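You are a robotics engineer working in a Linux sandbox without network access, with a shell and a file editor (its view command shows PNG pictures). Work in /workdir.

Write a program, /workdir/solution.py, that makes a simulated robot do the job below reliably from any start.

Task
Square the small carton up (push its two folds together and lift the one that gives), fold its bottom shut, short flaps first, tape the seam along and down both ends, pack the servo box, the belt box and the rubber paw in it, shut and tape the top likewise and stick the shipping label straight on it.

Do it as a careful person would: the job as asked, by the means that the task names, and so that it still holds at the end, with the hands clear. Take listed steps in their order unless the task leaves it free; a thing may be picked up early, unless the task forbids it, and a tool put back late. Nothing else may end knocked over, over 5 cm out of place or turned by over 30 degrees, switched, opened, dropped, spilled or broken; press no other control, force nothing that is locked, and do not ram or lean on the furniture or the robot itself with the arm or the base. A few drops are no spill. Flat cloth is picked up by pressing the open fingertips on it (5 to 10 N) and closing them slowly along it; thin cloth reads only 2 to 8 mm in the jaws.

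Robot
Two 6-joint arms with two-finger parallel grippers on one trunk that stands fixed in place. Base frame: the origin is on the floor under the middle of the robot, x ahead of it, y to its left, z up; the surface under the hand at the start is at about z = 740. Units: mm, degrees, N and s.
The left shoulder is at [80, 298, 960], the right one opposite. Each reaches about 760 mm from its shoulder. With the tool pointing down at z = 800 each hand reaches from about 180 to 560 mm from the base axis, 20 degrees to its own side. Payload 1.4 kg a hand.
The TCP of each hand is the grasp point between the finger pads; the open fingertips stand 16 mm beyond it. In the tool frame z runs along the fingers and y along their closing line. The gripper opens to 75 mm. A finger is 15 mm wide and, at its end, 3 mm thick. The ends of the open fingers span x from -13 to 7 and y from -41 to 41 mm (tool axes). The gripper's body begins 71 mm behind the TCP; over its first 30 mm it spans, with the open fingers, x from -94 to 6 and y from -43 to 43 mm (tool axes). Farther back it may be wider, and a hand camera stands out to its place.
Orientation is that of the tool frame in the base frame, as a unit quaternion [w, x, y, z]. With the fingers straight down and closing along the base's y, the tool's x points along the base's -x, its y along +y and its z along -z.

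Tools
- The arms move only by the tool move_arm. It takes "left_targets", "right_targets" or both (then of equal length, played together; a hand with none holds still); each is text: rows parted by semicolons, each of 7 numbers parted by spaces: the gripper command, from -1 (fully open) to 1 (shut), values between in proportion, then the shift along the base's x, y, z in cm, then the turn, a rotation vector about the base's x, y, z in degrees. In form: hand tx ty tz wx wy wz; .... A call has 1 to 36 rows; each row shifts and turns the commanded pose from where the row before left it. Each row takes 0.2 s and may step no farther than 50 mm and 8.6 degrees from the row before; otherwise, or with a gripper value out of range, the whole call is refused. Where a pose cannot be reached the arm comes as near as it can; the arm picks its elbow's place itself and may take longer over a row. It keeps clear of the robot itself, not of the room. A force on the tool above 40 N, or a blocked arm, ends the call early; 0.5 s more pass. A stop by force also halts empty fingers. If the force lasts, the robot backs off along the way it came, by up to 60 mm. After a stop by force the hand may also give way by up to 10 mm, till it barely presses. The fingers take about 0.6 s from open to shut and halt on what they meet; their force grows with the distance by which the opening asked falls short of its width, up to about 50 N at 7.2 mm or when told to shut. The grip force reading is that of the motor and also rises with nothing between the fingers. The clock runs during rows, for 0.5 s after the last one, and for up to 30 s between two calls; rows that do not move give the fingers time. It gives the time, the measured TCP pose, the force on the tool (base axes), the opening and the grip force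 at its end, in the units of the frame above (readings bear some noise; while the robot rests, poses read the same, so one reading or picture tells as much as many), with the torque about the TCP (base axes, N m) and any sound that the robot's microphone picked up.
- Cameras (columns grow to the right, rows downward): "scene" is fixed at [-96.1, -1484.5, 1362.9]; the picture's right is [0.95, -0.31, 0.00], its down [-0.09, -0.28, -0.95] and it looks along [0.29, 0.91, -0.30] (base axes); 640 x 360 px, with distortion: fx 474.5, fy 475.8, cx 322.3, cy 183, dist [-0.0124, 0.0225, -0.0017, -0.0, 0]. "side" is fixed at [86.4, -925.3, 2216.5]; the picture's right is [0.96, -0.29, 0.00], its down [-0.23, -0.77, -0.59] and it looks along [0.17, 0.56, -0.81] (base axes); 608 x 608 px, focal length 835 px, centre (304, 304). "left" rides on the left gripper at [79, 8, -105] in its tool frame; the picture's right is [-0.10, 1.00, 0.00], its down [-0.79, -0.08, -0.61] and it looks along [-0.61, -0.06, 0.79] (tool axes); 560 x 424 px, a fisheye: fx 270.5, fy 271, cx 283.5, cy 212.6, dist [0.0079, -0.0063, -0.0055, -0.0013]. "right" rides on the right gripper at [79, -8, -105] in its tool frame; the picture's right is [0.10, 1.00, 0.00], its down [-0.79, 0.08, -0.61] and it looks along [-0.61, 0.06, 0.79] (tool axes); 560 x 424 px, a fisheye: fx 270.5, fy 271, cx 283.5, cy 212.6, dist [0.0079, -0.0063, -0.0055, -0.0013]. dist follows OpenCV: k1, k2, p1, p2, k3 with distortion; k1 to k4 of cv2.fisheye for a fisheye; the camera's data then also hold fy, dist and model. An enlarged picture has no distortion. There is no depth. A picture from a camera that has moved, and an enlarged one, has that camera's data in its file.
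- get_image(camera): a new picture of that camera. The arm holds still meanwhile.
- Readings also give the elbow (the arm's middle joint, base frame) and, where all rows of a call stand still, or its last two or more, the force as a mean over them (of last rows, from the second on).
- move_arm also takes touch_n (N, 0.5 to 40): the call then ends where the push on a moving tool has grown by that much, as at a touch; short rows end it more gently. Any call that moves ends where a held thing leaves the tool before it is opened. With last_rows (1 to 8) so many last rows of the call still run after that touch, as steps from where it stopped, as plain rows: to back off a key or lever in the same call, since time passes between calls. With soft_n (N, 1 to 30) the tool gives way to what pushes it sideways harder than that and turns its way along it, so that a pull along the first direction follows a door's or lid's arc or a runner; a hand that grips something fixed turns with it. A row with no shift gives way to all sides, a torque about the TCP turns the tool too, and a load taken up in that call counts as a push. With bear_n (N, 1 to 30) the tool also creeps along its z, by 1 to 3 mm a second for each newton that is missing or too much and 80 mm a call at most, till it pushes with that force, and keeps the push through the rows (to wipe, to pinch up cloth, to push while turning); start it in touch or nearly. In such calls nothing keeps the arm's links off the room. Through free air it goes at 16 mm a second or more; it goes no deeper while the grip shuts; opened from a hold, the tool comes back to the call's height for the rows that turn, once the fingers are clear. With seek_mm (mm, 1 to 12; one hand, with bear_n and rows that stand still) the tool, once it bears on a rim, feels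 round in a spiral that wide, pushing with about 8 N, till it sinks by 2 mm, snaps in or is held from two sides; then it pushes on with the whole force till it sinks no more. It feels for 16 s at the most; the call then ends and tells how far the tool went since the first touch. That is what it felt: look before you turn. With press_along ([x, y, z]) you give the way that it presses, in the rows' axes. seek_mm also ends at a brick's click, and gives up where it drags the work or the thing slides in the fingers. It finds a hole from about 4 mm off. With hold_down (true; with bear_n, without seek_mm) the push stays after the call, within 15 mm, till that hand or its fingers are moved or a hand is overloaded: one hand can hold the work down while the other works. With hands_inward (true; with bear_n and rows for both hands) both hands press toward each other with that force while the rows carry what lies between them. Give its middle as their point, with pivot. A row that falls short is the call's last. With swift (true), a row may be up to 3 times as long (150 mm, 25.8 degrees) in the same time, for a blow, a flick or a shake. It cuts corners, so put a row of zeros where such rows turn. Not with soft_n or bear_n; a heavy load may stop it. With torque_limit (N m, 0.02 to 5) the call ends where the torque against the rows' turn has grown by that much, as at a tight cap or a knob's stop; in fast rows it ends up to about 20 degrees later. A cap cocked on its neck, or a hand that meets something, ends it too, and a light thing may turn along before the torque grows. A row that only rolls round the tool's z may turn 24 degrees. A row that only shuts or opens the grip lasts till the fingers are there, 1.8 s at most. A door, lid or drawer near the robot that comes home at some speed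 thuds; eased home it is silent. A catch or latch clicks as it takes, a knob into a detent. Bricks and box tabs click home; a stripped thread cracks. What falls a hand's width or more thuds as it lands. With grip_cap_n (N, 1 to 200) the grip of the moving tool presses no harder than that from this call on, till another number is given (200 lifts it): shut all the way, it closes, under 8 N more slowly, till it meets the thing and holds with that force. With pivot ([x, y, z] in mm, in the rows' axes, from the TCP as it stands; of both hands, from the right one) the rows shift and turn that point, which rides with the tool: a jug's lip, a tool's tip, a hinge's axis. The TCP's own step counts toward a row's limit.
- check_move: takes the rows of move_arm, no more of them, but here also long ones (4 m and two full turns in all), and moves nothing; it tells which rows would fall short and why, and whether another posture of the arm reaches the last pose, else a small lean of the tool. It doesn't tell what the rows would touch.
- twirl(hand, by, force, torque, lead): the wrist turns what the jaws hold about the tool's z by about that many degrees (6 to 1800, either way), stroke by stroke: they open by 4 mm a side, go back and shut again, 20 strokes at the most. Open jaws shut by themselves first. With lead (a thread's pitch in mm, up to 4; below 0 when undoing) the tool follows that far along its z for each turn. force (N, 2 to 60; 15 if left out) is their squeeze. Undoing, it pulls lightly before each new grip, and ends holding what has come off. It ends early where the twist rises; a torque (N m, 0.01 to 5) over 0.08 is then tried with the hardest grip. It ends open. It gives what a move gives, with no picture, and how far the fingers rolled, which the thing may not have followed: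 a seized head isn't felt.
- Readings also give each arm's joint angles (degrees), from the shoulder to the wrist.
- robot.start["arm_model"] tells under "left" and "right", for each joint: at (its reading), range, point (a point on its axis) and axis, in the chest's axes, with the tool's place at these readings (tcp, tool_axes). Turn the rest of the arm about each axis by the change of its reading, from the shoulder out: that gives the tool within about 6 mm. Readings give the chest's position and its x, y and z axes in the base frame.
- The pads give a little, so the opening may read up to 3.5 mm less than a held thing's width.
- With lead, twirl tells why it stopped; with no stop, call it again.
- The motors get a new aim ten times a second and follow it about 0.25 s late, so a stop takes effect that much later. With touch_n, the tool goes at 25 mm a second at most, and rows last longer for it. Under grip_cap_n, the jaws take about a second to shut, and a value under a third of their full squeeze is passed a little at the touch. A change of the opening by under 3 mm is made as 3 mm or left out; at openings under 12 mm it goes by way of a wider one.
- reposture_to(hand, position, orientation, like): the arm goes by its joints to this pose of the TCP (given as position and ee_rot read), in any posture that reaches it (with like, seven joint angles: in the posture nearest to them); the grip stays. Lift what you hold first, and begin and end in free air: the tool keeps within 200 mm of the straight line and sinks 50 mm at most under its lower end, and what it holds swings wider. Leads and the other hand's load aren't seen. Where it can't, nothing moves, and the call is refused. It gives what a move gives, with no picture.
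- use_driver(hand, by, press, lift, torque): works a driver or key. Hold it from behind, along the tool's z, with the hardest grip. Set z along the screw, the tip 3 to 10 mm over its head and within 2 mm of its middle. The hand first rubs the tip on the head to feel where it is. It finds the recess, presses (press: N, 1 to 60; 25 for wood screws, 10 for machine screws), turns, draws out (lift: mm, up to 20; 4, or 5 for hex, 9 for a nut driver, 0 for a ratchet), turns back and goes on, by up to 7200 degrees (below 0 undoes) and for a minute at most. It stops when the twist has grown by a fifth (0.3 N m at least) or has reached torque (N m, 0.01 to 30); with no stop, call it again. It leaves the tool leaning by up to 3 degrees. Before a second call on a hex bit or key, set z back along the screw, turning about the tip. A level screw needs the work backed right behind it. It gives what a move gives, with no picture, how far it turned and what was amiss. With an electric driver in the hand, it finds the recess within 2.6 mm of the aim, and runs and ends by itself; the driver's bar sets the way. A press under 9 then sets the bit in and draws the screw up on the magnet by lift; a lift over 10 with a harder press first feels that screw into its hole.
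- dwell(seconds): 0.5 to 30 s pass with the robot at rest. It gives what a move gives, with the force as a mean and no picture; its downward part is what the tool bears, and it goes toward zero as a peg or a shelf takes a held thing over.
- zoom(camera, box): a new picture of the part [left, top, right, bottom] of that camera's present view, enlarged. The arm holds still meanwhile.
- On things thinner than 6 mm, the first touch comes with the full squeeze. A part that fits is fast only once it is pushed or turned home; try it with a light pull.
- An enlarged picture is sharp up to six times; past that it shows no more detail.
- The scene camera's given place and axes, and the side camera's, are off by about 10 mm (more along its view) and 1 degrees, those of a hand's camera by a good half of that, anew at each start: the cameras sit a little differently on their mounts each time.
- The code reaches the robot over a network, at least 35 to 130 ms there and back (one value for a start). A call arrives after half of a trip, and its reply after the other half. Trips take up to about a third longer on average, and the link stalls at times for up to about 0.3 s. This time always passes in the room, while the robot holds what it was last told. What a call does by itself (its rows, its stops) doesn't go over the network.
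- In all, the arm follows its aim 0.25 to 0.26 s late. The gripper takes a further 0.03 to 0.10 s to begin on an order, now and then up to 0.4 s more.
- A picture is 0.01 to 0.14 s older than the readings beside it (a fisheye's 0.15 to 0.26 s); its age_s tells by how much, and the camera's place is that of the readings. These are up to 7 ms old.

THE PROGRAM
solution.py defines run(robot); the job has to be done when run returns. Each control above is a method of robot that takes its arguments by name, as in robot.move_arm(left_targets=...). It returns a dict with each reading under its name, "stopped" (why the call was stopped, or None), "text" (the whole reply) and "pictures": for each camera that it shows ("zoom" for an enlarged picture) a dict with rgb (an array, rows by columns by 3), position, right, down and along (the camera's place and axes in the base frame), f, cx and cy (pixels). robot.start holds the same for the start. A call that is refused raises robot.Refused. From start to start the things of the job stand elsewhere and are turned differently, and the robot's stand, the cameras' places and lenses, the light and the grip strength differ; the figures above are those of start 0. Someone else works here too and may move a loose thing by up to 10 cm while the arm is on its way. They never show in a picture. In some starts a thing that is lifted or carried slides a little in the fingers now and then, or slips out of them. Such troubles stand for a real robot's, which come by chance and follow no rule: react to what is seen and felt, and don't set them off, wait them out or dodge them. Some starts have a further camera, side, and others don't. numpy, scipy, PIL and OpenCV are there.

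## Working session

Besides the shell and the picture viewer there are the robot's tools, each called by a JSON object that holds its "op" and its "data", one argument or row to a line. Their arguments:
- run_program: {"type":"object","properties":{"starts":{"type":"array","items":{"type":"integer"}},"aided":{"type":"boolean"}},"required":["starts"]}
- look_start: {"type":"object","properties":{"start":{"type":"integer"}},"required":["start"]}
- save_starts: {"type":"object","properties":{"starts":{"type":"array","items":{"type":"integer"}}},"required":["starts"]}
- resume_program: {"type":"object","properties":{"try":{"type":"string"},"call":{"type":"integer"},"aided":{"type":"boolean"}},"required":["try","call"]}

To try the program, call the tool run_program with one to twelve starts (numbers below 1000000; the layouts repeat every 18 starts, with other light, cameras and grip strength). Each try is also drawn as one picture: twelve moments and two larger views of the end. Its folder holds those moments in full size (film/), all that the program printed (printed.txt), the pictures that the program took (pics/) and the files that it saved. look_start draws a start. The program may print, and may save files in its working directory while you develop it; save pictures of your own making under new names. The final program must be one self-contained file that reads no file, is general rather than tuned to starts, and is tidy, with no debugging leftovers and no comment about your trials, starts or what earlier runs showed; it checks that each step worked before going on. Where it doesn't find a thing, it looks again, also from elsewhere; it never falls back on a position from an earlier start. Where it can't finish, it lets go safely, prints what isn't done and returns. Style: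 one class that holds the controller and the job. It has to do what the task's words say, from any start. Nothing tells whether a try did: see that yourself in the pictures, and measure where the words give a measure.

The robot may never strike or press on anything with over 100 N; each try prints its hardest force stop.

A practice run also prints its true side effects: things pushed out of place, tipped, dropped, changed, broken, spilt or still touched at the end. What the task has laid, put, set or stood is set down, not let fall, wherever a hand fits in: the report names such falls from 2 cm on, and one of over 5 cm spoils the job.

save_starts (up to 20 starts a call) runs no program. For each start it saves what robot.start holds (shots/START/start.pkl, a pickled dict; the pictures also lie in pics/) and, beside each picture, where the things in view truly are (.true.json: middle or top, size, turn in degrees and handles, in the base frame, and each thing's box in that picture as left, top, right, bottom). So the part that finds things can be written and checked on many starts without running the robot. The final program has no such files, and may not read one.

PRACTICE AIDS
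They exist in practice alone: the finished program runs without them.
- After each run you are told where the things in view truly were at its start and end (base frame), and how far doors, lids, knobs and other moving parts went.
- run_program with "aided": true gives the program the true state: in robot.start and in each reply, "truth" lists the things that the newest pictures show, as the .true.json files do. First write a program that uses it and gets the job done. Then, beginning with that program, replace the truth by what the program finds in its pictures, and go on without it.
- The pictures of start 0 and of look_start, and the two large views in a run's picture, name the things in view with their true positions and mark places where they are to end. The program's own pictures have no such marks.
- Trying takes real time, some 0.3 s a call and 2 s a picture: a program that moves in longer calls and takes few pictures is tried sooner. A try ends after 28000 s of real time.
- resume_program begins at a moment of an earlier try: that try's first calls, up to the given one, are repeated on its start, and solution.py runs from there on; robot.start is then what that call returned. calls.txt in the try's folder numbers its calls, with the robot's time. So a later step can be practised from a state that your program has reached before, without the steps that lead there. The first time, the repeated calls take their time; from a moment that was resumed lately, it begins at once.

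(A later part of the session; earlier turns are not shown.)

{"op": "run_program", "data": {
  "starts": [144,145,146,147,148,149,150,151,152,153]
}}

```text
start 144: the program ran to its end; ended at 1858 s after 863 calls; force stops 0; side effects: none; picture: runs/099_start144/film.png
truly, at the start (base frame, mm): small carton middle [419.0, -71.0, 742.0], turned -84.0 degrees; servo box middle [389.0, 237.0, 764.0], turned 114.0 degrees; small carton inside top [378.0, -75.0, 818.0], turned -84.0 degrees; belt box middle [294.0, 255.0, 761.0], turned 109.0 degrees; rubber paw middle [349.0, 333.0, 764.0], turned -69.0 degrees; shipping label middle [541.0, 209.0, 815.0], turned -98.0 degrees; small carton left bottom flap middle [334.0, -44.0, 748.0], turned to 0.0 degrees (shut 90.0, open 0.0); order board middle [335.0, 271.0, 744.0], turned 111.0 degrees; small carton front bottom flap middle [333.0, -80.0, 742.0], turned to 0.0 degrees (shut 90.0, open 0.0); small carton left wall middle [416.0, -36.0, 748.0], turned to 2.0 degrees (shut 90.0, open 0.0); label feeder middle [567.0, 205.0, 777.0], turned -98.0 degrees; small carton back bottom flap middle [348.0, -229.0, 751.0], turned to 0.0 degrees (shut 90.0, open 0.0); small carton left top flap middle [498.0, -28.0, 748.0], turned to 0.0 degrees (shut 90.0, open 0.0); teal t-shirt middle [589.0, 430.0, 772.0], its own corners (two of the hem, then the upper outer ends) [[504.0, 415.0, 742.0], [581.0, 434.0, 741.0], [637.0, 331.0, 741.0], [532.0, 503.0, 741.0]], the middle of its top edge [678.0, 402.0, 742.0], 20% lying open; small carton front top flap middle [505.0, -63.0, 742.0], turned to 0.0 degrees (shut 90.0, open 0.0); small carton back wall middle [434.0, -220.0, 751.0], turned to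 178.0 degrees (shut 90.0, open 0.0)
truly, at the end (base frame, mm): small carton middle [477.0, -22.0, 790.0], turned -46.0 degrees; servo box middle [406.0, -96.0, 759.0], turned -44.0 degrees; small carton inside top [422.0, -76.0, 748.0], turned -46.0 degrees; belt box middle [452.0, -53.0, 760.0], turned -47.0 degrees; rubber paw middle [411.0, -89.0, 792.0], turned -23.0 degrees; shipping label middle [404.0, -102.0, 840.0], turned -135.0 degrees; small carton front top flap middle [449.0, -49.0, 838.0], turned to 90.4 degrees (shut 90.0, open 0.0); small carton left top flap middle [374.0, -24.0, 828.0], turned to 98.7 degrees (shut 90.0, open 0.0); small carton back top flap middle [399.0, -107.0, 838.0], turned to 90.2 degrees (shut 90.0, open 0.0); small carton right top flap middle [474.0, -132.0, 829.0], turned to 97.2 degrees (shut 90.0, open 0.0); small carton left wall middle [346.0, 2.0, 790.0], turned to 87.4 degrees (shut 90.0, open 0.0); small carton back wall middle [371.0, -134.0, 790.0], turned to 92.6 degrees (shut 90.0, open 0.0); red tape gun middle [397.0, -503.0, 769.0], turned 8.0 degrees; small carton left bottom flap middle [374.0, -24.0, 745.0], turned to 89.7 degrees (shut 90.0, open 0.0); small carton front bottom flap middle [449.0, -49.0, 742.0], turned to 90.0 degrees (shut 90.0, open 0.0); small carton right wall middle [502.0, -159.0, 790.0], turned to 87.4 degrees (shut 90.0, open 0.0)
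truly, parts that move: small carton left bottom flap turns from 90 (shut) to 0 (open) degrees: 0 at the start, 0 to 169.8 on the way, 89.7 at the end; small carton front bottom flap turns from 90 (shut) to 0 (open) degrees: 0 at the start, -20.3 to 90.5 on the way, 90 at the end; small carton left wall turns from 90 (shut) to 0 (open) degrees: 2 at the start, 2 to 135.1 on the way, 87.4 at the end; small carton back bottom flap turns from 90 (shut) to 0 (open) degrees: 0 at the start, -13 to 90.5 on the way, 90 at the end; small carton left top flap turns from 90 (shut) to 0 (open) degrees: 0 at the start, 0 to 169.3 on the way, 98.7 at the end; small carton front top flap turns from 90 (shut) to 0 (open) degrees: 0 at the start, -18 to 90.5 on the way, 90.4 at the end; small carton back wall turns from 90 (shut) to 0 (open) degrees: 178 at the start, 45 to 178 on the way, 92.6 at the end; small carton back top flap turns from 90 (shut) to 0 (open) degrees: 0 at the start, -18.7 to 90.5 on the way, 90.2 at the end
Trouble: a move ended early: the right hand has lost what it held.
The carton is packed, taped and labelled.

start 145: the program ran to its end; ended at 1803 s after 861 calls; force stops 0; side effects: none; picture: runs/099_start145/film.png
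truly, at the start (base frame, mm): small carton middle [496.0, -90.0, 742.0], turned -97.0 degrees; servo box middle [398.0, 124.0, 764.0], turned 80.0 degrees; small carton inside top [454.0, -85.0, 818.0], turned -97.0 degrees; belt box middle [330.0, 193.0, 761.0], turned 75.0 degrees; rubber paw middle [419.0, 226.0, 764.0], turned -103.0 degrees; shipping label middle [556.0, 227.0, 815.0], turned -91.0 degrees; order board middle [373.0, 183.0, 744.0], turned 77.0 degrees; small carton left bottom flap middle [418.0, -45.0, 748.0], turned to 0.0 degrees (shut 90.0, open 0.0); small carton front bottom flap middle [410.0, -79.0, 742.0], turned to 0.0 degrees (shut 90.0, open 0.0); label feeder middle [582.0, 227.0, 777.0], turned -91.0 degrees; small carton back bottom flap middle [391.0, -228.0, 751.0], turned to 0.0 degrees (shut 90.0, open 0.0); small carton left wall middle [500.0, -55.0, 748.0], turned to 2.0 degrees (shut 90.0, open 0.0); small carton right bottom flap middle [391.0, -263.0, 744.0], turned to -0.0 degrees (shut 90.0, open 0.0); small carton back wall middle [477.0, -239.0, 751.0], turned to 178.0 degrees (shut 90.0, open 0.0); small carton right wall middle [473.0, -274.0, 744.0], turned to 2.0 degrees (shut 90.0, open 0.0); small carton left top flap middle [582.0, -66.0, 748.0], turned to 0.0 degrees (shut 90.0, open 0.0)
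truly, at the end (base frame, mm): small carton middle [500.0, -44.0, 790.0], turned -46.0 degrees; servo box middle [428.0, -114.0, 759.0], turned 137.0 degrees; small carton inside top [445.0, -98.0, 748.0], turned -46.0 degrees; belt box middle [476.0, -74.0, 760.0], turned -44.0 degrees; rubber paw middle [433.0, -109.0, 792.0], turned 154.0 degrees; shipping label middle [425.0, -124.0, 840.0], turned -136.0 degrees; small carton left top flap middle [397.0, -46.0, 828.0], turned to 98.8 degrees (shut 90.0, open 0.0); small carton front top flap middle [473.0, -71.0, 838.0], turned to 90.2 degrees (shut 90.0, open 0.0); small carton back top flap middle [422.0, -130.0, 838.0], turned to 90.2 degrees (shut 90.0, open 0.0); small carton right top flap middle [498.0, -154.0, 830.0], turned to 96.1 degrees (shut 90.0, open 0.0); small carton left wall middle [369.0, -20.0, 790.0], turned to 87.4 degrees (shut 90.0, open 0.0); small carton back wall middle [395.0, -156.0, 790.0], turned to 92.6 degrees (shut 90.0, open 0.0); small carton left bottom flap middle [397.0, -47.0, 745.0], turned to 89.7 degrees (shut 90.0, open 0.0); red tape gun middle [479.0, -439.0, 769.0], turned 5.0 degrees; small carton front bottom flap middle [473.0, -71.0, 742.0], turned to 90.0 degrees (shut 90.0, open 0.0); small carton back bottom flap middle [422.0, -130.0, 742.0], turned to 90.0 degrees (shut 90.0, open 0.0)
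truly, parts that move: small carton left bottom flap turns from 90 (shut) to 0 (open) degrees: 0 at the start, 0 to 167.4 on the way, 89.7 at the end; small carton front bottom flap turns from 90 (shut) to 0 (open) degrees: 0 at the start, -19.2 to 90.6 on the way, 90 at the end; small carton back bottom flap turns from 90 (shut) to 0 (open) degrees: 0 at the start, -16.7 to 90.5 on the way, 90 at the end; small carton left wall turns from 90 (shut) to 0 (open) degrees: 2 at the start, 2 to 135.1 on the way, 87.4 at the end; small carton right bottom flap turns from 90 (shut) to 0 (open) degrees: -0 at the start, -2 to 169.9 on the way, 89.7 at the end; small carton back wall turns from 90 (shut) to 0 (open) degrees: 178 at the start, 45 to 178 on the way, 92.6 at the end; small carton right wall turns from 90 (shut) to 0 (open) degrees: 2 at the start, 2 to 135.1 on the way, 87.4 at the end; small carton left top flap turns from 90 (shut) to 0 (open) degrees: 0 at the start, 0 to 168.7 on the way, 98.8 at the end
The carton is packed, taped and labelled.

start 146: the program ran to its end; ended at 2170 s after 1011 calls; force stops 0; side effects: none; picture: runs/099_start146/film.png
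truly, at the start (base frame, mm): small carton middle [511.0, -93.0, 742.0], turned -179.0 degrees; servo box middle [440.0, 171.0, 764.0], turned 150.0 degrees; small carton inside top [510.0, -51.0, 818.0], turned -179.0 degrees; belt box middle [352.0, 130.0, 761.0], turned 145.0 degrees; rubber paw middle [352.0, 225.0, 764.0], turned -33.0 degrees; shipping label middle [552.0, 205.0, 815.0], turned -90.0 degrees; small carton back wall middle [361.0, -97.0, 751.0], turned to 178.0 degrees (shut 90.0, open 0.0); small carton back bottom flap middle [359.0, -11.0, 751.0], turned to 0.0 degrees (shut 90.0, open 0.0); small carton right bottom flap middle [324.0, -15.0, 744.0], turned to -0.0 degrees (shut 90.0, open 0.0); small carton back top flap middle [363.0, -183.0, 751.0], turned to 0.0 degrees (shut 90.0, open 0.0); small carton right top flap middle [328.0, -180.0, 744.0], turned to -0.0 degrees (shut 90.0, open 0.0); small carton front bottom flap middle [509.0, -7.0, 742.0], turned to 0.0 degrees (shut 90.0, open 0.0); small carton left wall middle [546.0, -92.0, 748.0], turned to 2.0 degrees (shut 90.0, open 0.0); small carton front top flap middle [513.0, -179.0, 742.0], turned to 0.0 degrees (shut 90.0, open 0.0); small carton left bottom flap middle [544.0, -10.0, 748.0], turned to 0.0 degrees (shut 90.0, open 0.0); order board middle [376.0, 167.0, 744.0], turned 147.0 degrees
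truly, at the end (base frame, mm): small carton middle [491.0, -71.0, 790.0], turned -48.0 degrees; servo box middle [419.0, -142.0, 759.0], turned -47.0 degrees; small carton inside top [433.0, -122.0, 748.0], turned -48.0 degrees; belt box middle [461.0, -101.0, 760.0], turned -49.0 degrees; rubber paw middle [418.0, -140.0, 792.0], turned 71.0 degrees; shipping label middle [413.0, -148.0, 840.0], turned -139.0 degrees; small carton front top flap middle [462.0, -97.0, 838.0], turned to 90.4 degrees (shut 90.0, open 0.0); small carton left top flap middle [387.0, -68.0, 828.0], turned to 99.1 degrees (shut 90.0, open 0.0); small carton back top flap middle [409.0, -153.0, 838.0], turned to 90.2 degrees (shut 90.0, open 0.0); small carton left wall middle [361.0, -41.0, 790.0], turned to 87.4 degrees (shut 90.0, open 0.0); small carton right top flap middle [484.0, -181.0, 828.0], turned to 98.7 degrees (shut 90.0, open 0.0); small carton back wall middle [380.0, -178.0, 790.0], turned to 92.6 degrees (shut 90.0, open 0.0); red tape gun middle [463.0, -457.0, 769.0], turned -1.0 degrees; small carton left bottom flap middle [388.0, -69.0, 745.0], turned to 89.7 degrees (shut 90.0, open 0.0); small carton front bottom flap middle [462.0, -97.0, 742.0], turned to 90.0 degrees (shut 90.0, open 0.0); small carton right wall middle [510.0, -208.0, 790.0], turned to 87.4 degrees (shut 90.0, open 0.0)
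truly, parts that move: small carton back wall turns from 90 (shut) to 0 (open) degrees: 178 at the start, 45 to 178 on the way, 92.6 at the end; small carton back bottom flap turns from 90 (shut) to 0 (open) degrees: 0 at the start, -14.5 to 90.6 on the way, 90 at the end; small carton right bottom flap turns from 90 (shut) to 0 (open) degrees: -0 at the start, -3.8 to 170.9 on the way, 89.7 at the end; small carton back top flap turns from 90 (shut) to 0 (open) degrees: 0 at the start, -18.5 to 90.6 on the way, 90.2 at the end; small carton right top flap turns from 90 (shut) to 0 (open) degrees: -0 at the start, -3.3 to 169.9 on the way, 98.7 at the end; small carton front bottom flap turns from 90 (shut) to 0 (open) degrees: 0 at the start, -19.2 to 90.6 on the way, 90 at the end; small carton left wall turns from 90 (shut) to 0 (open) degrees: 2 at the start, 2 to 135 on the way, 87.4 at the end; small carton front top flap turns from 90 (shut) to 0 (open) degrees: 0 at the start, -15.4 to 90.6 on the way, 90.4 at the end
Trouble: 3 tries did not do it.
Trouble: the rubber paw is not in the jaws.
The carton is packed, taped and labelled.

start 147: the program ran to its end; ended at 1705 s after 822 calls; force stops 0; side effects: none; picture: runs/099_start147/film.png
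truly, at the start (base frame, mm): servo box middle [502.0, 239.0, 764.0], turned 174.0 degrees; small carton inside top [477.0, -15.0, 818.0], turned -100.0 degrees; belt box middle [438.0, 167.0, 761.0], turned 169.0 degrees; rubber paw middle [399.0, 254.0, 764.0], turned -9.0 degrees; shipping label middle [602.0, 256.0, 815.0], turned -90.0 degrees; order board middle [445.0, 210.0, 744.0], turned 171.0 degrees; small carton back bottom flap middle [407.0, -155.0, 751.0], turned to 0.0 degrees (shut 90.0, open 0.0); small carton front bottom flap middle [434.0, -7.0, 742.0], turned to 0.0 degrees (shut 90.0, open 0.0); small carton left bottom flap middle [444.0, 27.0, 748.0], turned to 0.0 degrees (shut 90.0, open 0.0); small carton right bottom flap middle [405.0, -190.0, 744.0], turned to -0.0 degrees (shut 90.0, open 0.0); label feeder middle [628.0, 256.0, 777.0], turned -90.0 degrees; small carton left wall middle [525.0, 12.0, 748.0], turned to 2.0 degrees (shut 90.0, open 0.0); small carton back wall middle [492.0, -170.0, 751.0], turned to 178.0 degrees (shut 90.0, open 0.0); small carton right wall middle [486.0, -205.0, 744.0], turned to 2.0 degrees (shut 90.0, open 0.0); small carton left top flap middle [606.0, -2.0, 748.0], turned to 0.0 degrees (shut 90.0, open 0.0); small carton back top flap middle [577.0, -185.0, 751.0], turned to 0.0 degrees (shut 90.0, open 0.0)
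truly, at the end (base frame, mm): small carton middle [490.0, -11.0, 790.0], turned -46.0 degrees; servo box middle [419.0, -90.0, 759.0], turned -44.0 degrees; small carton inside top [435.0, -64.0, 748.0], turned -46.0 degrees; belt box middle [460.0, -43.0, 760.0], turned -45.0 degrees; rubber paw middle [423.0, -86.0, 792.0], turned -144.0 degrees; shipping label middle [412.0, -87.0, 840.0], turned -135.0 degrees; small carton left top flap middle [386.0, -13.0, 828.0], turned to 98.9 degrees (shut 90.0, open 0.0); small carton front top flap middle [462.0, -38.0, 838.0], turned to 90.4 degrees (shut 90.0, open 0.0); small carton back top flap middle [412.0, -96.0, 838.0], turned to 90.2 degrees (shut 90.0, open 0.0); small carton left wall middle [359.0, 13.0, 790.0], turned to 87.5 degrees (shut 90.0, open 0.0); small carton right top flap middle [487.0, -121.0, 829.0], turned to 97.1 degrees (shut 90.0, open 0.0); small carton back wall middle [384.0, -123.0, 790.0], turned to 92.5 degrees (shut 90.0, open 0.0); small carton left bottom flap middle [387.0, -13.0, 745.0], turned to 89.7 degrees (shut 90.0, open 0.0); red tape gun middle [513.0, -451.0, 769.0], turned 6.0 degrees; small carton front bottom flap middle [462.0, -38.0, 742.0], turned to 90.0 degrees (shut 90.0, open 0.0); small carton back bottom flap middle [412.0, -96.0, 742.0], turned to 90.0 degrees (shut 90.0, open 0.0)
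truly, parts that move: small carton back bottom flap turns from 90 (shut) to 0 (open) degrees: 0 at the start, -13.5 to 90.5 on the way, 90 at the end; small carton front bottom flap turns from 90 (shut) to 0 (open) degrees: 0 at the start, -19.9 to 90.6 on the way, 90 at the end; small carton left bottom flap turns from 90 (shut) to 0 (open) degrees: 0 at the start, 0 to 169.3 on the way, 89.7 at the end; small carton right bottom flap turns from 90 (shut) to 0 (open) degrees: -0 at the start, -1.4 to 170.3 on the way, 89.7 at the end; small carton left wall turns from 90 (shut) to 0 (open) degrees: 2 at the start, 2 to 135 on the way, 87.5 at the end; small carton back wall turns from 90 (shut) to 0 (open) degrees: 178 at the start, 45 to 178 on the way, 92.5 at the end; small carton right wall turns from 90 (shut) to 0 (open) degrees: 2 at the start, 2 to 135 on the way, 87.5 at the end; small carton left top flap turns from 90 (shut) to 0 (open) degrees: 0 at the start, 0 to 168.4 on the way, 98.9 at the end
The carton is packed, taped and labelled.

start 148: the program ran to its end; ended at 1808 s after 879 calls; force stops 0; side effects: none; picture: runs/099_start148/film.png
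truly, at the start (base frame, mm): small carton middle [509.0, 44.0, 742.0], turned -93.0 degrees; servo box middle [435.0, 254.0, 764.0], turned 94.0 degrees; small carton inside top [467.0, 46.0, 818.0], turned -93.0 degrees; belt box middle [352.0, 305.0, 761.0], turned 89.0 degrees; rubber paw middle [431.0, 358.0, 764.0], turned -89.0 degrees; shipping label middle [585.0, 303.0, 815.0], turned -91.0 degrees; order board middle [396.0, 305.0, 744.0], turned 91.0 degrees; small carton back bottom flap middle [416.0, -102.0, 751.0], turned to 0.0 degrees (shut 90.0, open 0.0); small carton front bottom flap middle [423.0, 48.0, 742.0], turned to 0.0 degrees (shut 90.0, open 0.0); small carton left bottom flap middle [429.0, 83.0, 748.0], turned to 0.0 degrees (shut 90.0, open 0.0); small carton right bottom flap middle [418.0, -137.0, 744.0], turned to -0.0 degrees (shut 90.0, open 0.0); small carton back wall middle [502.0, -106.0, 751.0], turned to 178.0 degrees (shut 90.0, open 0.0); small carton left wall middle [511.0, 79.0, 748.0], turned to 2.0 degrees (shut 90.0, open 0.0); small carton right wall middle [500.0, -141.0, 744.0], turned to 2.0 degrees (shut 90.0, open 0.0); label feeder middle [611.0, 303.0, 777.0], turned -91.0 degrees; small carton back top flap middle [588.0, -110.0, 751.0], turned to 0.0 degrees (shut 90.0, open 0.0)
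truly, at the end (base frame, mm): small carton middle [485.0, 10.0, 790.0], turned -43.0 degrees; small carton inside top [432.0, -46.0, 748.0], turned -43.0 degrees; belt box middle [455.0, -25.0, 760.0], turned -43.0 degrees; rubber paw middle [415.0, -69.0, 792.0], turned -69.0 degrees; shipping label middle [415.0, -70.0, 840.0], turned -132.0 degrees; small carton back top flap middle [410.0, -78.0, 838.0], turned to 90.2 degrees (shut 90.0, open 0.0); small carton front top flap middle [458.0, -18.0, 838.0], turned to 90.5 degrees (shut 90.0, open 0.0); small carton left top flap middle [381.0, 4.0, 828.0], turned to 98.9 degrees (shut 90.0, open 0.0); small carton right top flap middle [487.0, -100.0, 829.0], turned to 97.5 degrees (shut 90.0, open 0.0); small carton left wall middle [353.0, 29.0, 790.0], turned to 87.4 degrees (shut 90.0, open 0.0); small carton back wall middle [384.0, -106.0, 790.0], turned to 92.6 degrees (shut 90.0, open 0.0); red tape gun middle [541.0, -362.0, 769.0], turned 11.0 degrees; small carton left bottom flap middle [382.0, 4.0, 745.0], turned to 89.7 degrees (shut 90.0, open 0.0); small carton right wall middle [516.0, -125.0, 790.0], turned to 87.4 degrees (shut 90.0, open 0.0); small carton back bottom flap middle [410.0, -78.0, 742.0], turned to 90.0 degrees (shut 90.0, open 0.0); small carton front bottom flap middle [458.0, -18.0, 742.0], turned to 90.0 degrees (shut 90.0, open 0.0)
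truly, parts that move: small carton back bottom flap turns from 90 (shut) to 0 (open) degrees: 0 at the start, -15.5 to 90.5 on the way, 90 at the end; small carton front bottom flap turns from 90 (shut) to 0 (open) degrees: 0 at the start, -20.4 to 90.6 on the way, 90 at the end; small carton left bottom flap turns from 90 (shut) to 0 (open) degrees: 0 at the start, 0 to 169 on the way, 89.7 at the end; small carton right bottom flap turns from 90 (shut) to 0 (open) degrees: -0 at the start, -0.9 to 170.6 on the way, 89.7 at the end; small carton back wall turns from 90 (shut) to 0 (open) degrees: 178 at the start, 45 to 178 on the way, 92.6 at the end; small carton left wall turns from 90 (shut) to 0 (open) degrees: 2 at the start, 2 to 135 on the way, 87.4 at the end; small carton right wall turns from 90 (shut) to 0 (open) degrees: 2 at the start, 2 to 135 on the way, 87.4 at the end; small carton back top flap turns from 90 (shut) to 0 (open) degrees: 0 at the start, -19 to 90.6 on the way, 90.2 at the end
The carton is packed, taped and labelled.

start 149: the program ran to its end; ended at 1675 s after 797 calls; force stops 0; side effects: none; picture: runs/099_start149/film.png
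truly, at the start (base frame, mm): small carton middle [440.0, -31.0, 742.0], turned -99.0 degrees; servo box middle [340.0, 317.0, 764.0], turned -87.0 degrees; small carton inside top [399.0, -24.0, 818.0], turned -99.0 degrees; belt box middle [422.0, 265.0, 761.0], turned -92.0 degrees; rubber paw middle [342.0, 213.0, 764.0], turned 90.0 degrees; shipping label middle [536.0, 204.0, 815.0], turned -105.0 degrees; order board middle [378.0, 265.0, 744.0], turned -90.0 degrees; small carton front bottom flap middle [355.0, -17.0, 742.0], turned to 0.0 degrees (shut 90.0, open 0.0); small carton left bottom flap middle [365.0, 17.0, 748.0], turned to 0.0 degrees (shut 90.0, open 0.0); small carton back bottom flap middle [330.0, -165.0, 751.0], turned to 0.0 degrees (shut 90.0, open 0.0); small carton left wall middle [446.0, 4.0, 748.0], turned to 2.0 degrees (shut 90.0, open 0.0); small carton right bottom flap middle [328.0, -200.0, 744.0], turned to -0.0 degrees (shut 90.0, open 0.0); small carton back wall middle [416.0, -179.0, 751.0], turned to 178.0 degrees (shut 90.0, open 0.0); small carton right wall middle [410.0, -214.0, 744.0], turned to 2.0 degrees (shut 90.0, open 0.0); label feeder middle [561.0, 198.0, 777.0], turned -105.0 degrees; small carton left top flap middle [527.0, -10.0, 748.0], turned to 0.0 degrees (shut 90.0, open 0.0)
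truly, at the end (base frame, mm): small carton middle [494.0, -3.0, 790.0], turned -43.0 degrees; servo box middle [424.0, -80.0, 759.0], turned -42.0 degrees; small carton inside top [442.0, -59.0, 748.0], turned -43.0 degrees; belt box middle [467.0, -36.0, 760.0], turned -45.0 degrees; rubber paw middle [425.0, -80.0, 792.0], turned 166.0 degrees; shipping label middle [423.0, -82.0, 840.0], turned -132.0 degrees; small carton left top flap middle [391.0, -9.0, 828.0], turned to 98.8 degrees (shut 90.0, open 0.0); small carton front top flap middle [468.0, -31.0, 838.0], turned to 90.4 degrees (shut 90.0, open 0.0); small carton back top flap middle [420.0, -91.0, 838.0], turned to 90.3 degrees (shut 90.0, open 0.0); small carton right top flap middle [497.0, -113.0, 828.0], turned to 99.1 degrees (shut 90.0, open 0.0); small carton left wall middle [363.0, 16.0, 790.0], turned to 87.4 degrees (shut 90.0, open 0.0); small carton back wall middle [394.0, -119.0, 790.0], turned to 92.6 degrees (shut 90.0, open 0.0); red tape gun middle [462.0, -419.0, 769.0], turned -11.0 degrees; small carton left bottom flap middle [391.0, -9.0, 745.0], turned to 89.7 degrees (shut 90.0, open 0.0); small carton front bottom flap middle [468.0, -31.0, 742.0], turned to 90.0 degrees (shut 90.0, open 0.0); small carton right wall middle [525.0, -138.0, 790.0], turned to 87.4 degrees (shut 90.0, open 0.0)
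truly, parts that move: small carton front bottom flap turns from 90 (shut) to 0 (open) degrees: 0 at the start, -20 to 90.6 on the way, 90 at the end; small carton left bottom flap turns from 90 (shut) to 0 (open) degrees: 0 at the start, 0 to 168.6 on the way, 89.7 at the end; small carton back bottom flap turns from 90 (shut) to 0 (open) degrees: 0 at the start, -14.3 to 90.5 on the way, 90 at the end; small carton left wall turns from 90 (shut) to 0 (open) degrees: 2 at the start, 2 to 135 on the way, 87.4 at the end; small carton right bottom flap turns from 90 (shut) to 0 (open) degrees: -0 at the start, -1.6 to 171 on the way, 89.7 at the end; small carton back wall turns from 90 (shut) to 0 (open) degrees: 178 at the start, 45 to 178 on the way, 92.6 at the end; small carton right wall turns from 90 (shut) to 0 (open) degrees: 2 at the start, 2 to 135 on the way, 87.4 at the end; small carton left top flap turns from 90 (shut) to 0 (open) degrees: 0 at the start, 0 to 168.9 on the way, 98.8 at the end
The carton is packed, taped and labelled.

start 150: the program ran to its end; ended at 1727 s after 810 calls; force stops 0; side effects: none; picture: runs/099_start150/film.png
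truly, at the start (base frame, mm): servo box middle [397.0, 209.0, 764.0], turned 69.0 degrees; small carton inside top [439.0, -53.0, 818.0], turned -98.0 degrees; belt box middle [343.0, 290.0, 761.0], turned 64.0 degrees; rubber paw middle [437.0, 305.0, 764.0], turned -114.0 degrees; shipping label middle [577.0, 179.0, 815.0], turned -95.0 degrees; small carton front bottom flap middle [396.0, -47.0, 742.0], turned to 0.0 degrees (shut 90.0, open 0.0); small carton left bottom flap middle [404.0, -13.0, 748.0], turned to 0.0 degrees (shut 90.0, open 0.0); small carton back bottom flap middle [375.0, -195.0, 751.0], turned to 0.0 degrees (shut 90.0, open 0.0); order board middle [383.0, 272.0, 744.0], turned 66.0 degrees; small carton left wall middle [486.0, -24.0, 748.0], turned to 2.0 degrees (shut 90.0, open 0.0); small carton right bottom flap middle [374.0, -231.0, 744.0], turned to -0.0 degrees (shut 90.0, open 0.0); small carton back wall middle [461.0, -207.0, 751.0], turned to 178.0 degrees (shut 90.0, open 0.0); small carton right wall middle [456.0, -242.0, 744.0], turned to 2.0 degrees (shut 90.0, open 0.0); small carton left top flap middle [567.0, -35.0, 748.0], turned to 0.0 degrees (shut 90.0, open 0.0); small carton front top flap middle [567.0, -70.0, 742.0], turned to 0.0 degrees (shut 90.0, open 0.0); small carton back top flap middle [546.0, -219.0, 751.0], turned to 0.0 degrees (shut 90.0, open 0.0)
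truly, at the end (base frame, mm): small carton middle [485.0, -21.0, 790.0], turned -46.0 degrees; small carton inside top [430.0, -75.0, 748.0], turned -46.0 degrees; belt box middle [457.0, -52.0, 760.0], turned 133.0 degrees; rubber paw middle [417.0, -90.0, 792.0], turned 114.0 degrees; shipping label middle [412.0, -100.0, 840.0], turned -135.0 degrees; small carton front top flap middle [458.0, -48.0, 838.0], turned to 90.5 degrees (shut 90.0, open 0.0); small carton left top flap middle [382.0, -23.0, 828.0], turned to 99.4 degrees (shut 90.0, open 0.0); small carton back top flap middle [407.0, -107.0, 838.0], turned to 90.3 degrees (shut 90.0, open 0.0); small carton left wall middle [354.0, 2.0, 790.0], turned to 87.4 degrees (shut 90.0, open 0.0); small carton right top flap middle [483.0, -131.0, 829.0], turned to 98.0 degrees (shut 90.0, open 0.0); small carton back wall middle [380.0, -133.0, 790.0], turned to 92.6 degrees (shut 90.0, open 0.0); small carton left bottom flap middle [382.0, -24.0, 745.0], turned to 89.7 degrees (shut 90.0, open 0.0); red tape gun middle [438.0, -454.0, 769.0], turned -7.0 degrees; small carton front bottom flap middle [458.0, -48.0, 742.0], turned to 90.0 degrees (shut 90.0, open 0.0); small carton right wall middle [511.0, -157.0, 790.0], turned to 87.4 degrees (shut 90.0, open 0.0); small carton back bottom flap middle [407.0, -107.0, 742.0], turned to 90.0 degrees (shut 90.0, open 0.0)
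truly, parts that move: small carton front bottom flap turns from 90 (shut) to 0 (open) degrees: 0 at the start, -20.5 to 90.6 on the way, 90 at the end; small carton left bottom flap turns from 90 (shut) to 0 (open) degrees: 0 at the start, 0 to 169.5 on the way, 89.7 at the end; small carton back bottom flap turns from 90 (shut) to 0 (open) degrees: 0 at the start, -13.7 to 90.4 on the way, 90 at the end; small carton left wall turns from 90 (shut) to 0 (open) degrees: 2 at the start, 2 to 135 on the way, 87.4 at the end; small carton right bottom flap turns from 90 (shut) to 0 (open) degrees: -0 at the start, -1.6 to 170.5 on the way, 89.7 at the end; small carton back wall turns from 90 (shut) to 0 (open) degrees: 178 at the start, 45 to 178 on the way, 92.6 at the end; small carton right wall turns from 90 (shut) to 0 (open) degrees: 2 at the start, 2 to 135 on the way, 87.4 at the end; small carton left top flap turns from 90 (shut) to 0 (open) degrees: 0 at the start, -1.5 to 169.7 on the way, 99.4 at the end
The carton is packed, taped and labelled.

start 151: the program ran to its end; ended at 1720 s after 807 calls; force stops 0; side effects: none; picture: runs/099_start151/film.png
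truly, at the start (base frame, mm): small carton middle [489.0, -31.0, 742.0], turned -83.0 degrees; servo box middle [396.0, 315.0, 764.0], turned -91.0 degrees; small carton inside top [447.0, -36.0, 818.0], turned -83.0 degrees; belt box middle [475.0, 258.0, 761.0], turned -96.0 degrees; rubber paw middle [391.0, 212.0, 764.0], turned 86.0 degrees; shipping label middle [657.0, 262.0, 815.0], turned -120.0 degrees; small carton front bottom flap middle [404.0, -42.0, 742.0], turned to 0.0 degrees (shut 90.0, open 0.0); small carton left bottom flap middle [403.0, -7.0, 748.0], turned to 0.0 degrees (shut 90.0, open 0.0); small carton back bottom flap middle [423.0, -191.0, 751.0], turned to 0.0 degrees (shut 90.0, open 0.0); small carton left wall middle [485.0, 4.0, 748.0], turned to 2.0 degrees (shut 90.0, open 0.0); small carton right bottom flap middle [431.0, -225.0, 744.0], turned to -0.0 degrees (shut 90.0, open 0.0); small carton back wall middle [508.0, -180.0, 751.0], turned to 178.0 degrees (shut 90.0, open 0.0); small carton right wall middle [513.0, -215.0, 744.0], turned to 2.0 degrees (shut 90.0, open 0.0); order board middle [431.0, 261.0, 744.0], turned -94.0 degrees; small carton left top flap middle [566.0, 14.0, 748.0], turned to 0.0 degrees (shut 90.0, open 0.0); small carton front top flap middle [575.0, -20.0, 742.0], turned to 0.0 degrees (shut 90.0, open 0.0)
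truly, at the end (base frame, mm): small carton middle [493.0, -22.0, 790.0], turned -45.0 degrees; servo box middle [419.0, -99.0, 759.0], turned 137.0 degrees; small carton inside top [438.0, -76.0, 748.0], turned -45.0 degrees; belt box middle [465.0, -55.0, 760.0], turned 135.0 degrees; rubber paw middle [422.0, -94.0, 792.0], turned -46.0 degrees; shipping label middle [422.0, -98.0, 840.0], turned -135.0 degrees; small carton left top flap middle [389.0, -25.0, 828.0], turned to 99.0 degrees (shut 90.0, open 0.0); small carton front top flap middle [466.0, -48.0, 838.0], turned to 90.4 degrees (shut 90.0, open 0.0); small carton back top flap middle [416.0, -108.0, 838.0], turned to 90.2 degrees (shut 90.0, open 0.0); small carton left wall middle [362.0, 1.0, 790.0], turned to 87.4 degrees (shut 90.0, open 0.0); small carton right top flap middle [492.0, -132.0, 829.0], turned to 97.1 degrees (shut 90.0, open 0.0); small carton back wall middle [389.0, -135.0, 790.0], turned to 92.6 degrees (shut 90.0, open 0.0); red tape gun middle [520.0, -406.0, 769.0], turned -23.0 degrees; small carton left bottom flap middle [390.0, -25.0, 745.0], turned to 89.7 degrees (shut 90.0, open 0.0); small carton front bottom flap middle [466.0, -48.0, 742.0], turned to 90.0 degrees (shut 90.0, open 0.0); small carton back bottom flap middle [416.0, -108.0, 742.0], turned to 90.0 degrees (shut 90.0, open 0.0)
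truly, parts that move: small carton front bottom flap turns from 90 (shut) to 0 (open) degrees: 0 at the start, -19.8 to 90.6 on the way, 90 at the end; small carton left bottom flap turns from 90 (shut) to 0 (open) degrees: 0 at the start, 0 to 169.7 on the way, 89.7 at the end; small carton back bottom flap turns from 90 (shut) to 0 (open) degrees: 0 at the start, -13.7 to 90.6 on the way, 90 at the end; small carton left wall turns from 90 (shut) to 0 (open) degrees: 2 at the start, 2 to 135 on the way, 87.4 at the end; small carton right bottom flap turns from 90 (shut) to 0 (open) degrees: -0 at the start, -2.3 to 171.1 on the way, 89.7 at the end; small carton back wall turns from 90 (shut) to 0 (open) degrees: 178 at the start, 45 to 178 on the way, 92.6 at the end; small carton right wall turns from 90 (shut) to 0 (open) degrees: 2 at the start, 2 to 135 on the way, 87.4 at the end; small carton left top flap turns from 90 (shut) to 0 (open) degrees: 0 at the start, 0 to 168.8 on the way, 99 at the end
The carton is packed, taped and labelled.

start 152: the program ran to its end; ended at 1707 s after 807 calls; force stops 0; side effects: none; picture: runs/099_start152/film.png
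truly, at the start (base frame, mm): servo box middle [461.0, 274.0, 764.0], turned 78.0 degrees; small carton inside top [472.0, 6.0, 818.0], turned -103.0 degrees; belt box middle [395.0, 345.0, 761.0], turned 73.0 degrees; rubber paw middle [486.0, 375.0, 764.0], turned -105.0 degrees; shipping label middle [642.0, 326.0, 815.0], turned -92.0 degrees; small carton back bottom flap middle [395.0, -130.0, 751.0], turned to 0.0 degrees (shut 90.0, open 0.0); small carton front bottom flap middle [429.0, 16.0, 742.0], turned to 0.0 degrees (shut 90.0, open 0.0); small carton right bottom flap middle [390.0, -165.0, 744.0], turned to -0.0 degrees (shut 90.0, open 0.0); small carton left bottom flap middle [441.0, 50.0, 748.0], turned to 0.0 degrees (shut 90.0, open 0.0); small carton back wall middle [479.0, -149.0, 751.0], turned to 178.0 degrees (shut 90.0, open 0.0); order board middle [438.0, 334.0, 744.0], turned 75.0 degrees; small carton right wall middle [471.0, -184.0, 744.0], turned to 2.0 degrees (shut 90.0, open 0.0); small carton left wall middle [521.0, 31.0, 748.0], turned to 2.0 degrees (shut 90.0, open 0.0); small carton back top flap middle [563.0, -169.0, 751.0], turned to 0.0 degrees (shut 90.0, open 0.0); small carton right top flap middle [551.0, -202.0, 744.0], turned to -0.0 degrees (shut 90.0, open 0.0); small carton front top flap middle [597.0, -23.0, 742.0], turned to 0.0 degrees (shut 90.0, open 0.0)
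truly, at the end (base frame, mm): small carton middle [488.0, -20.0, 790.0], turned -46.0 degrees; servo box middle [428.0, -114.0, 762.0], turned -45.0 degrees; small carton inside top [433.0, -72.0, 748.0], turned -46.0 degrees; rubber paw middle [422.0, -103.0, 794.0], turned -73.0 degrees; shipping label middle [413.0, -92.0, 840.0], turned -137.0 degrees; small carton left top flap middle [385.0, -20.0, 828.0], turned to 98.8 degrees (shut 90.0, open 0.0); small carton back top flap middle [409.0, -104.0, 838.0], turned to 90.3 degrees (shut 90.0, open 0.0); small carton front top flap middle [461.0, -46.0, 838.0], turned to 90.4 degrees (shut 90.0, open 0.0); small carton left wall middle [358.0, 6.0, 790.0], turned to 87.4 degrees (shut 90.0, open 0.0); small carton back wall middle [382.0, -130.0, 790.0], turned to 92.6 degrees (shut 90.0, open 0.0); small carton right top flap middle [485.0, -130.0, 828.0], turned to 99.6 degrees (shut 90.0, open 0.0); small carton left bottom flap middle [385.0, -20.0, 745.0], turned to 89.7 degrees (shut 90.0, open 0.0); red tape gun middle [484.0, -393.0, 769.0], turned -19.0 degrees; small carton back bottom flap middle [409.0, -104.0, 742.0], turned to 90.0 degrees (shut 90.0, open 0.0); small carton front bottom flap middle [461.0, -46.0, 742.0], turned to 90.0 degrees (shut 90.0, open 0.0); small carton right wall middle [512.0, -156.0, 790.0], turned to 87.4 degrees (shut 90.0, open 0.0)
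truly, parts that move: small carton back bottom flap turns from 90 (shut) to 0 (open) degrees: 0 at the start, -13.1 to 90.5 on the way, 90 at the end; small carton front bottom flap turns from 90 (shut) to 0 (open) degrees: 0 at the start, -20.4 to 90.6 on the way, 90 at the end; small carton right bottom flap turns from 90 (shut) to 0 (open) degrees: -0 at the start, -2.5 to 170.5 on the way, 89.7 at the end; small carton left bottom flap turns from 90 (shut) to 0 (open) degrees: 0 at the start, 0 to 169 on the way, 89.7 at the end; small carton back wall turns from 90 (shut) to 0 (open) degrees: 178 at the start, 45 to 178 on the way, 92.6 at the end; small carton right wall turns from 90 (shut) to 0 (open) degrees: 2 at the start, 2 to 135 on the way, 87.4 at the end; small carton left wall turns from 90 (shut) to 0 (open) degrees: 2 at the start, 2 to 135 on the way, 87.4 at the end; small carton back top flap turns from 90 (shut) to 0 (open) degrees: 0 at the start, -19 to 90.6 on the way, 90.3 at the end
The carton is packed, taped and labelled.

start 153: the program ran to its end; ended at 1683 s after 813 calls; force stops 0; side effects: none; picture: runs/099_start153/film.png
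truly, at the start (base frame, mm): servo box middle [386.0, 305.0, 764.0], turned -6.0 degrees; small carton inside top [450.0, 31.0, 818.0], turned -93.0 degrees; belt box middle [450.0, 378.0, 761.0], turned -11.0 degrees; rubber paw middle [489.0, 290.0, 764.0], turned 171.0 degrees; shipping label middle [634.0, 329.0, 815.0], turned -93.0 degrees; small carton back bottom flap middle [399.0, -117.0, 751.0], turned to 0.0 degrees (shut 90.0, open 0.0); small carton front bottom flap middle [406.0, 33.0, 742.0], turned to 0.0 degrees (shut 90.0, open 0.0); small carton left bottom flap middle [411.0, 67.0, 748.0], turned to 0.0 degrees (shut 90.0, open 0.0); small carton right bottom flap middle [401.0, -152.0, 744.0], turned to -0.0 degrees (shut 90.0, open 0.0); small carton back wall middle [485.0, -121.0, 751.0], turned to 178.0 degrees (shut 90.0, open 0.0); small carton left wall middle [493.0, 64.0, 748.0], turned to 2.0 degrees (shut 90.0, open 0.0); small carton right wall middle [484.0, -156.0, 744.0], turned to 2.0 degrees (shut 90.0, open 0.0); order board middle [443.0, 334.0, 744.0], turned -9.0 degrees; small carton back top flap middle [571.0, -125.0, 751.0], turned to 0.0 degrees (shut 90.0, open 0.0); small carton front top flap middle [578.0, 25.0, 742.0], turned to 0.0 degrees (shut 90.0, open 0.0); small carton left top flap middle [576.0, 60.0, 748.0], turned to 0.0 degrees (shut 90.0, open 0.0)
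truly, at the end (base frame, mm): small carton middle [492.0, -6.0, 790.0], turned -45.0 degrees; servo box middle [421.0, -78.0, 759.0], turned 137.0 degrees; small carton inside top [438.0, -60.0, 748.0], turned -45.0 degrees; belt box middle [468.0, -35.0, 760.0], turned 134.0 degrees; rubber paw middle [422.0, -74.0, 792.0], turned -52.0 degrees; shipping label middle [421.0, -89.0, 840.0], turned -134.0 degrees; small carton front top flap middle [465.0, -33.0, 838.0], turned to 90.5 degrees (shut 90.0, open 0.0); small carton left top flap middle [389.0, -10.0, 828.0], turned to 99.1 degrees (shut 90.0, open 0.0); small carton back top flap middle [416.0, -92.0, 838.0], turned to 90.2 degrees (shut 90.0, open 0.0); small carton right top flap middle [492.0, -116.0, 830.0], turned to 96.6 degrees (shut 90.0, open 0.0); small carton left wall middle [361.0, 16.0, 790.0], turned to 87.4 degrees (shut 90.0, open 0.0); small carton back wall middle [389.0, -120.0, 790.0], turned to 92.6 degrees (shut 90.0, open 0.0); red tape gun middle [531.0, -399.0, 769.0], turned -12.0 degrees; small carton left bottom flap middle [389.0, -10.0, 745.0], turned to 89.7 degrees (shut 90.0, open 0.0); small carton right wall middle [520.0, -141.0, 790.0], turned to 87.4 degrees (shut 90.0, open 0.0); small carton front bottom flap middle [465.0, -33.0, 742.0], turned to 90.0 degrees (shut 90.0, open 0.0)
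truly, parts that move: small carton back bottom flap turns from 90 (shut) to 0 (open) degrees: 0 at the start, -14.4 to 90.5 on the way, 90 at the end; small carton front bottom flap turns from 90 (shut) to 0 (open) degrees: 0 at the start, -21 to 90.6 on the way, 90 at the end; small carton left bottom flap turns from 90 (shut) to 0 (open) degrees: 0 at the start, 0 to 169.7 on the way, 89.7 at the end; small carton right bottom flap turns from 90 (shut) to 0 (open) degrees: -0 at the start, -0.6 to 167.1 on the way, 89.7 at the end; small carton back wall turns from 90 (shut) to 0 (open) degrees: 178 at the start, 45 to 178 on the way, 92.6 at the end; small carton left wall turns from 90 (shut) to 0 (open) degrees: 2 at the start, 2 to 135 on the way, 87.4 at the end; small carton right wall turns from 90 (shut) to 0 (open) degrees: 2 at the start, 2 to 135 on the way, 87.4 at the end; small carton back top flap turns from 90 (shut) to 0 (open) degrees: 0 at the start, -18.5 to 90.5 on the way, 90.2 at the end
The carton is packed, taped and labelled.
```

```bash
cd /workdir && ls runs/099_start146 runs/099_start146/film; head -5 runs/099_start146/calls.txt | cut -c1-200; ls runs/099_start146/pics | grep png | tr '\n' ' ' | cut -c1-2500; cat mont.py
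```

```text
runs/099_start146:
calls.txt
film
film.png
pics
printed.txt
solution.py

runs/099_start146/film:
00_0s.png
01_61s.png
02_127s.png
03_215s.png
04_346s.png
05_531s.png
06_731s.png
07_1002s.png
08_1237s.png
09_1523s.png
10_1783s.png
11_2170s.png
1 3.1 s move_arm
2 7.3 s move_arm
3 13.1 s move_arm
4 13.2 s get_image
5 16.9 s move_arm
000_left.png 000_right.png 000_scene.png 000_side.png 006_left.png 008_left.png 011_left.png 013_left.png 016_left.png 019_left.png 021_left.png 024_left.png 026_left.png 031_right.png 033_right.png 036_right.png 038_right.png 041_right.png 044_right.png 046_right.png 049_right.png 051_right.png 056_right.png 060_left.png 061_right.png 064_right.png 079_right.png 096_left.png 097_right.png 1014_left.png 1015_right.png 1020_left.png 1056_left.png 1057_right.png 1059_left.png 1061_right.png 1075_right.png 115_left.png 116_right.png 133_left.png 134_right.png 149_left.png 150_right.png 166_left.png 167_right.png 186_left.png 195_left.png 196_right.png 212_left.png 213_right.png 229_left.png 230_right.png 243_left.png 244_right.png 274_left.png 275_right.png 296_left.png 297_right.png 321_left.png 322_right.png 338_left.png 339_right.png 359_left.png 360_right.png 378_left.png 379_right.png 391_right.png 393_right.png 395_right.png 405_right.png 459_right.png 462_left.png 463_right.png 465_left.png 467_right.png 484_left.png 485_right.png 506_left.png 507_right.png 523_left.png 524_right.png 545_left.png 546_right.png 563_left.png 564_right.png 586_left.png 587_right.png 591_right.png 594_left.png 595_right.png 611_left.png 612_right.png 632_left.png 633_right.png 647_left.png 648_right.png 661_left.png 662_right.png 664_left.png 667_left.png 672_left.png 689_left.png 692_left.png 693_right.png 696_left.png 698_left.png 700_left.png 704_left.png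 721_left.png 724_left.png 725_right.png 728_left.png 732_left.png 742_left.png 746_left.png 762_left.png 765_left.png 766_right.png 778_left.png 779_right.png 808_left.png 809_right.png 828_left.png 829_right.png 854_left.png 855_right.png 870_left.png 871_right.png 891_left.png 892_right.png 910_left.png 911_right.png 921_right.png 923_right.png 925_right.png 935_right.png 987_right.png 991_left.png 992_right.png 994_left.png 996_right.png 998_left.png 
import sys, cv2, numpy as np
def mont(files, out, cols=3, w=None, labels=None):
    ims=[]
    for i,f in enumerate(files):
        im=cv2.imread(f) if isinstance(f,str) else f.copy()
        if im is None: continue
        if w: im=cv2.resize(im,(w,int(im.shape[0]*w/im.shape[1])),interpolation=cv2.INTER_AREA if w<im.shape[1] else cv2.INTER_CUBIC)
        lab=labels[i] if labels else (f[-30:] if isinstance(f,str) else str(i))
        cv2.putText(im,lab,(4,14),0,0.45,(0,0,0),3);cv2.putText(im,lab,(4,14),0,0.45,(0,255,255),1)
        ims.append(im)
    H=max(i.shape[0] for i in ims);W=max(i.shape[1] for i in ims)
    rows=(len(ims)+cols-1)//cols
    o=np.zeros((rows*H,cols*W,3),np.uint8)
    for k,im in enumerate(ims):
        o[k//cols*H:k//cols*H+im.shape[0],k%cols*W:k%cols*W+im.shape[1]]=im
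    cv2.imwrite(out,o)
if __name__=='__main__':
    mont(sys.argv[4:],sys.argv[1],int(sys.argv[2]),int(sys.argv[3]) or None)
```

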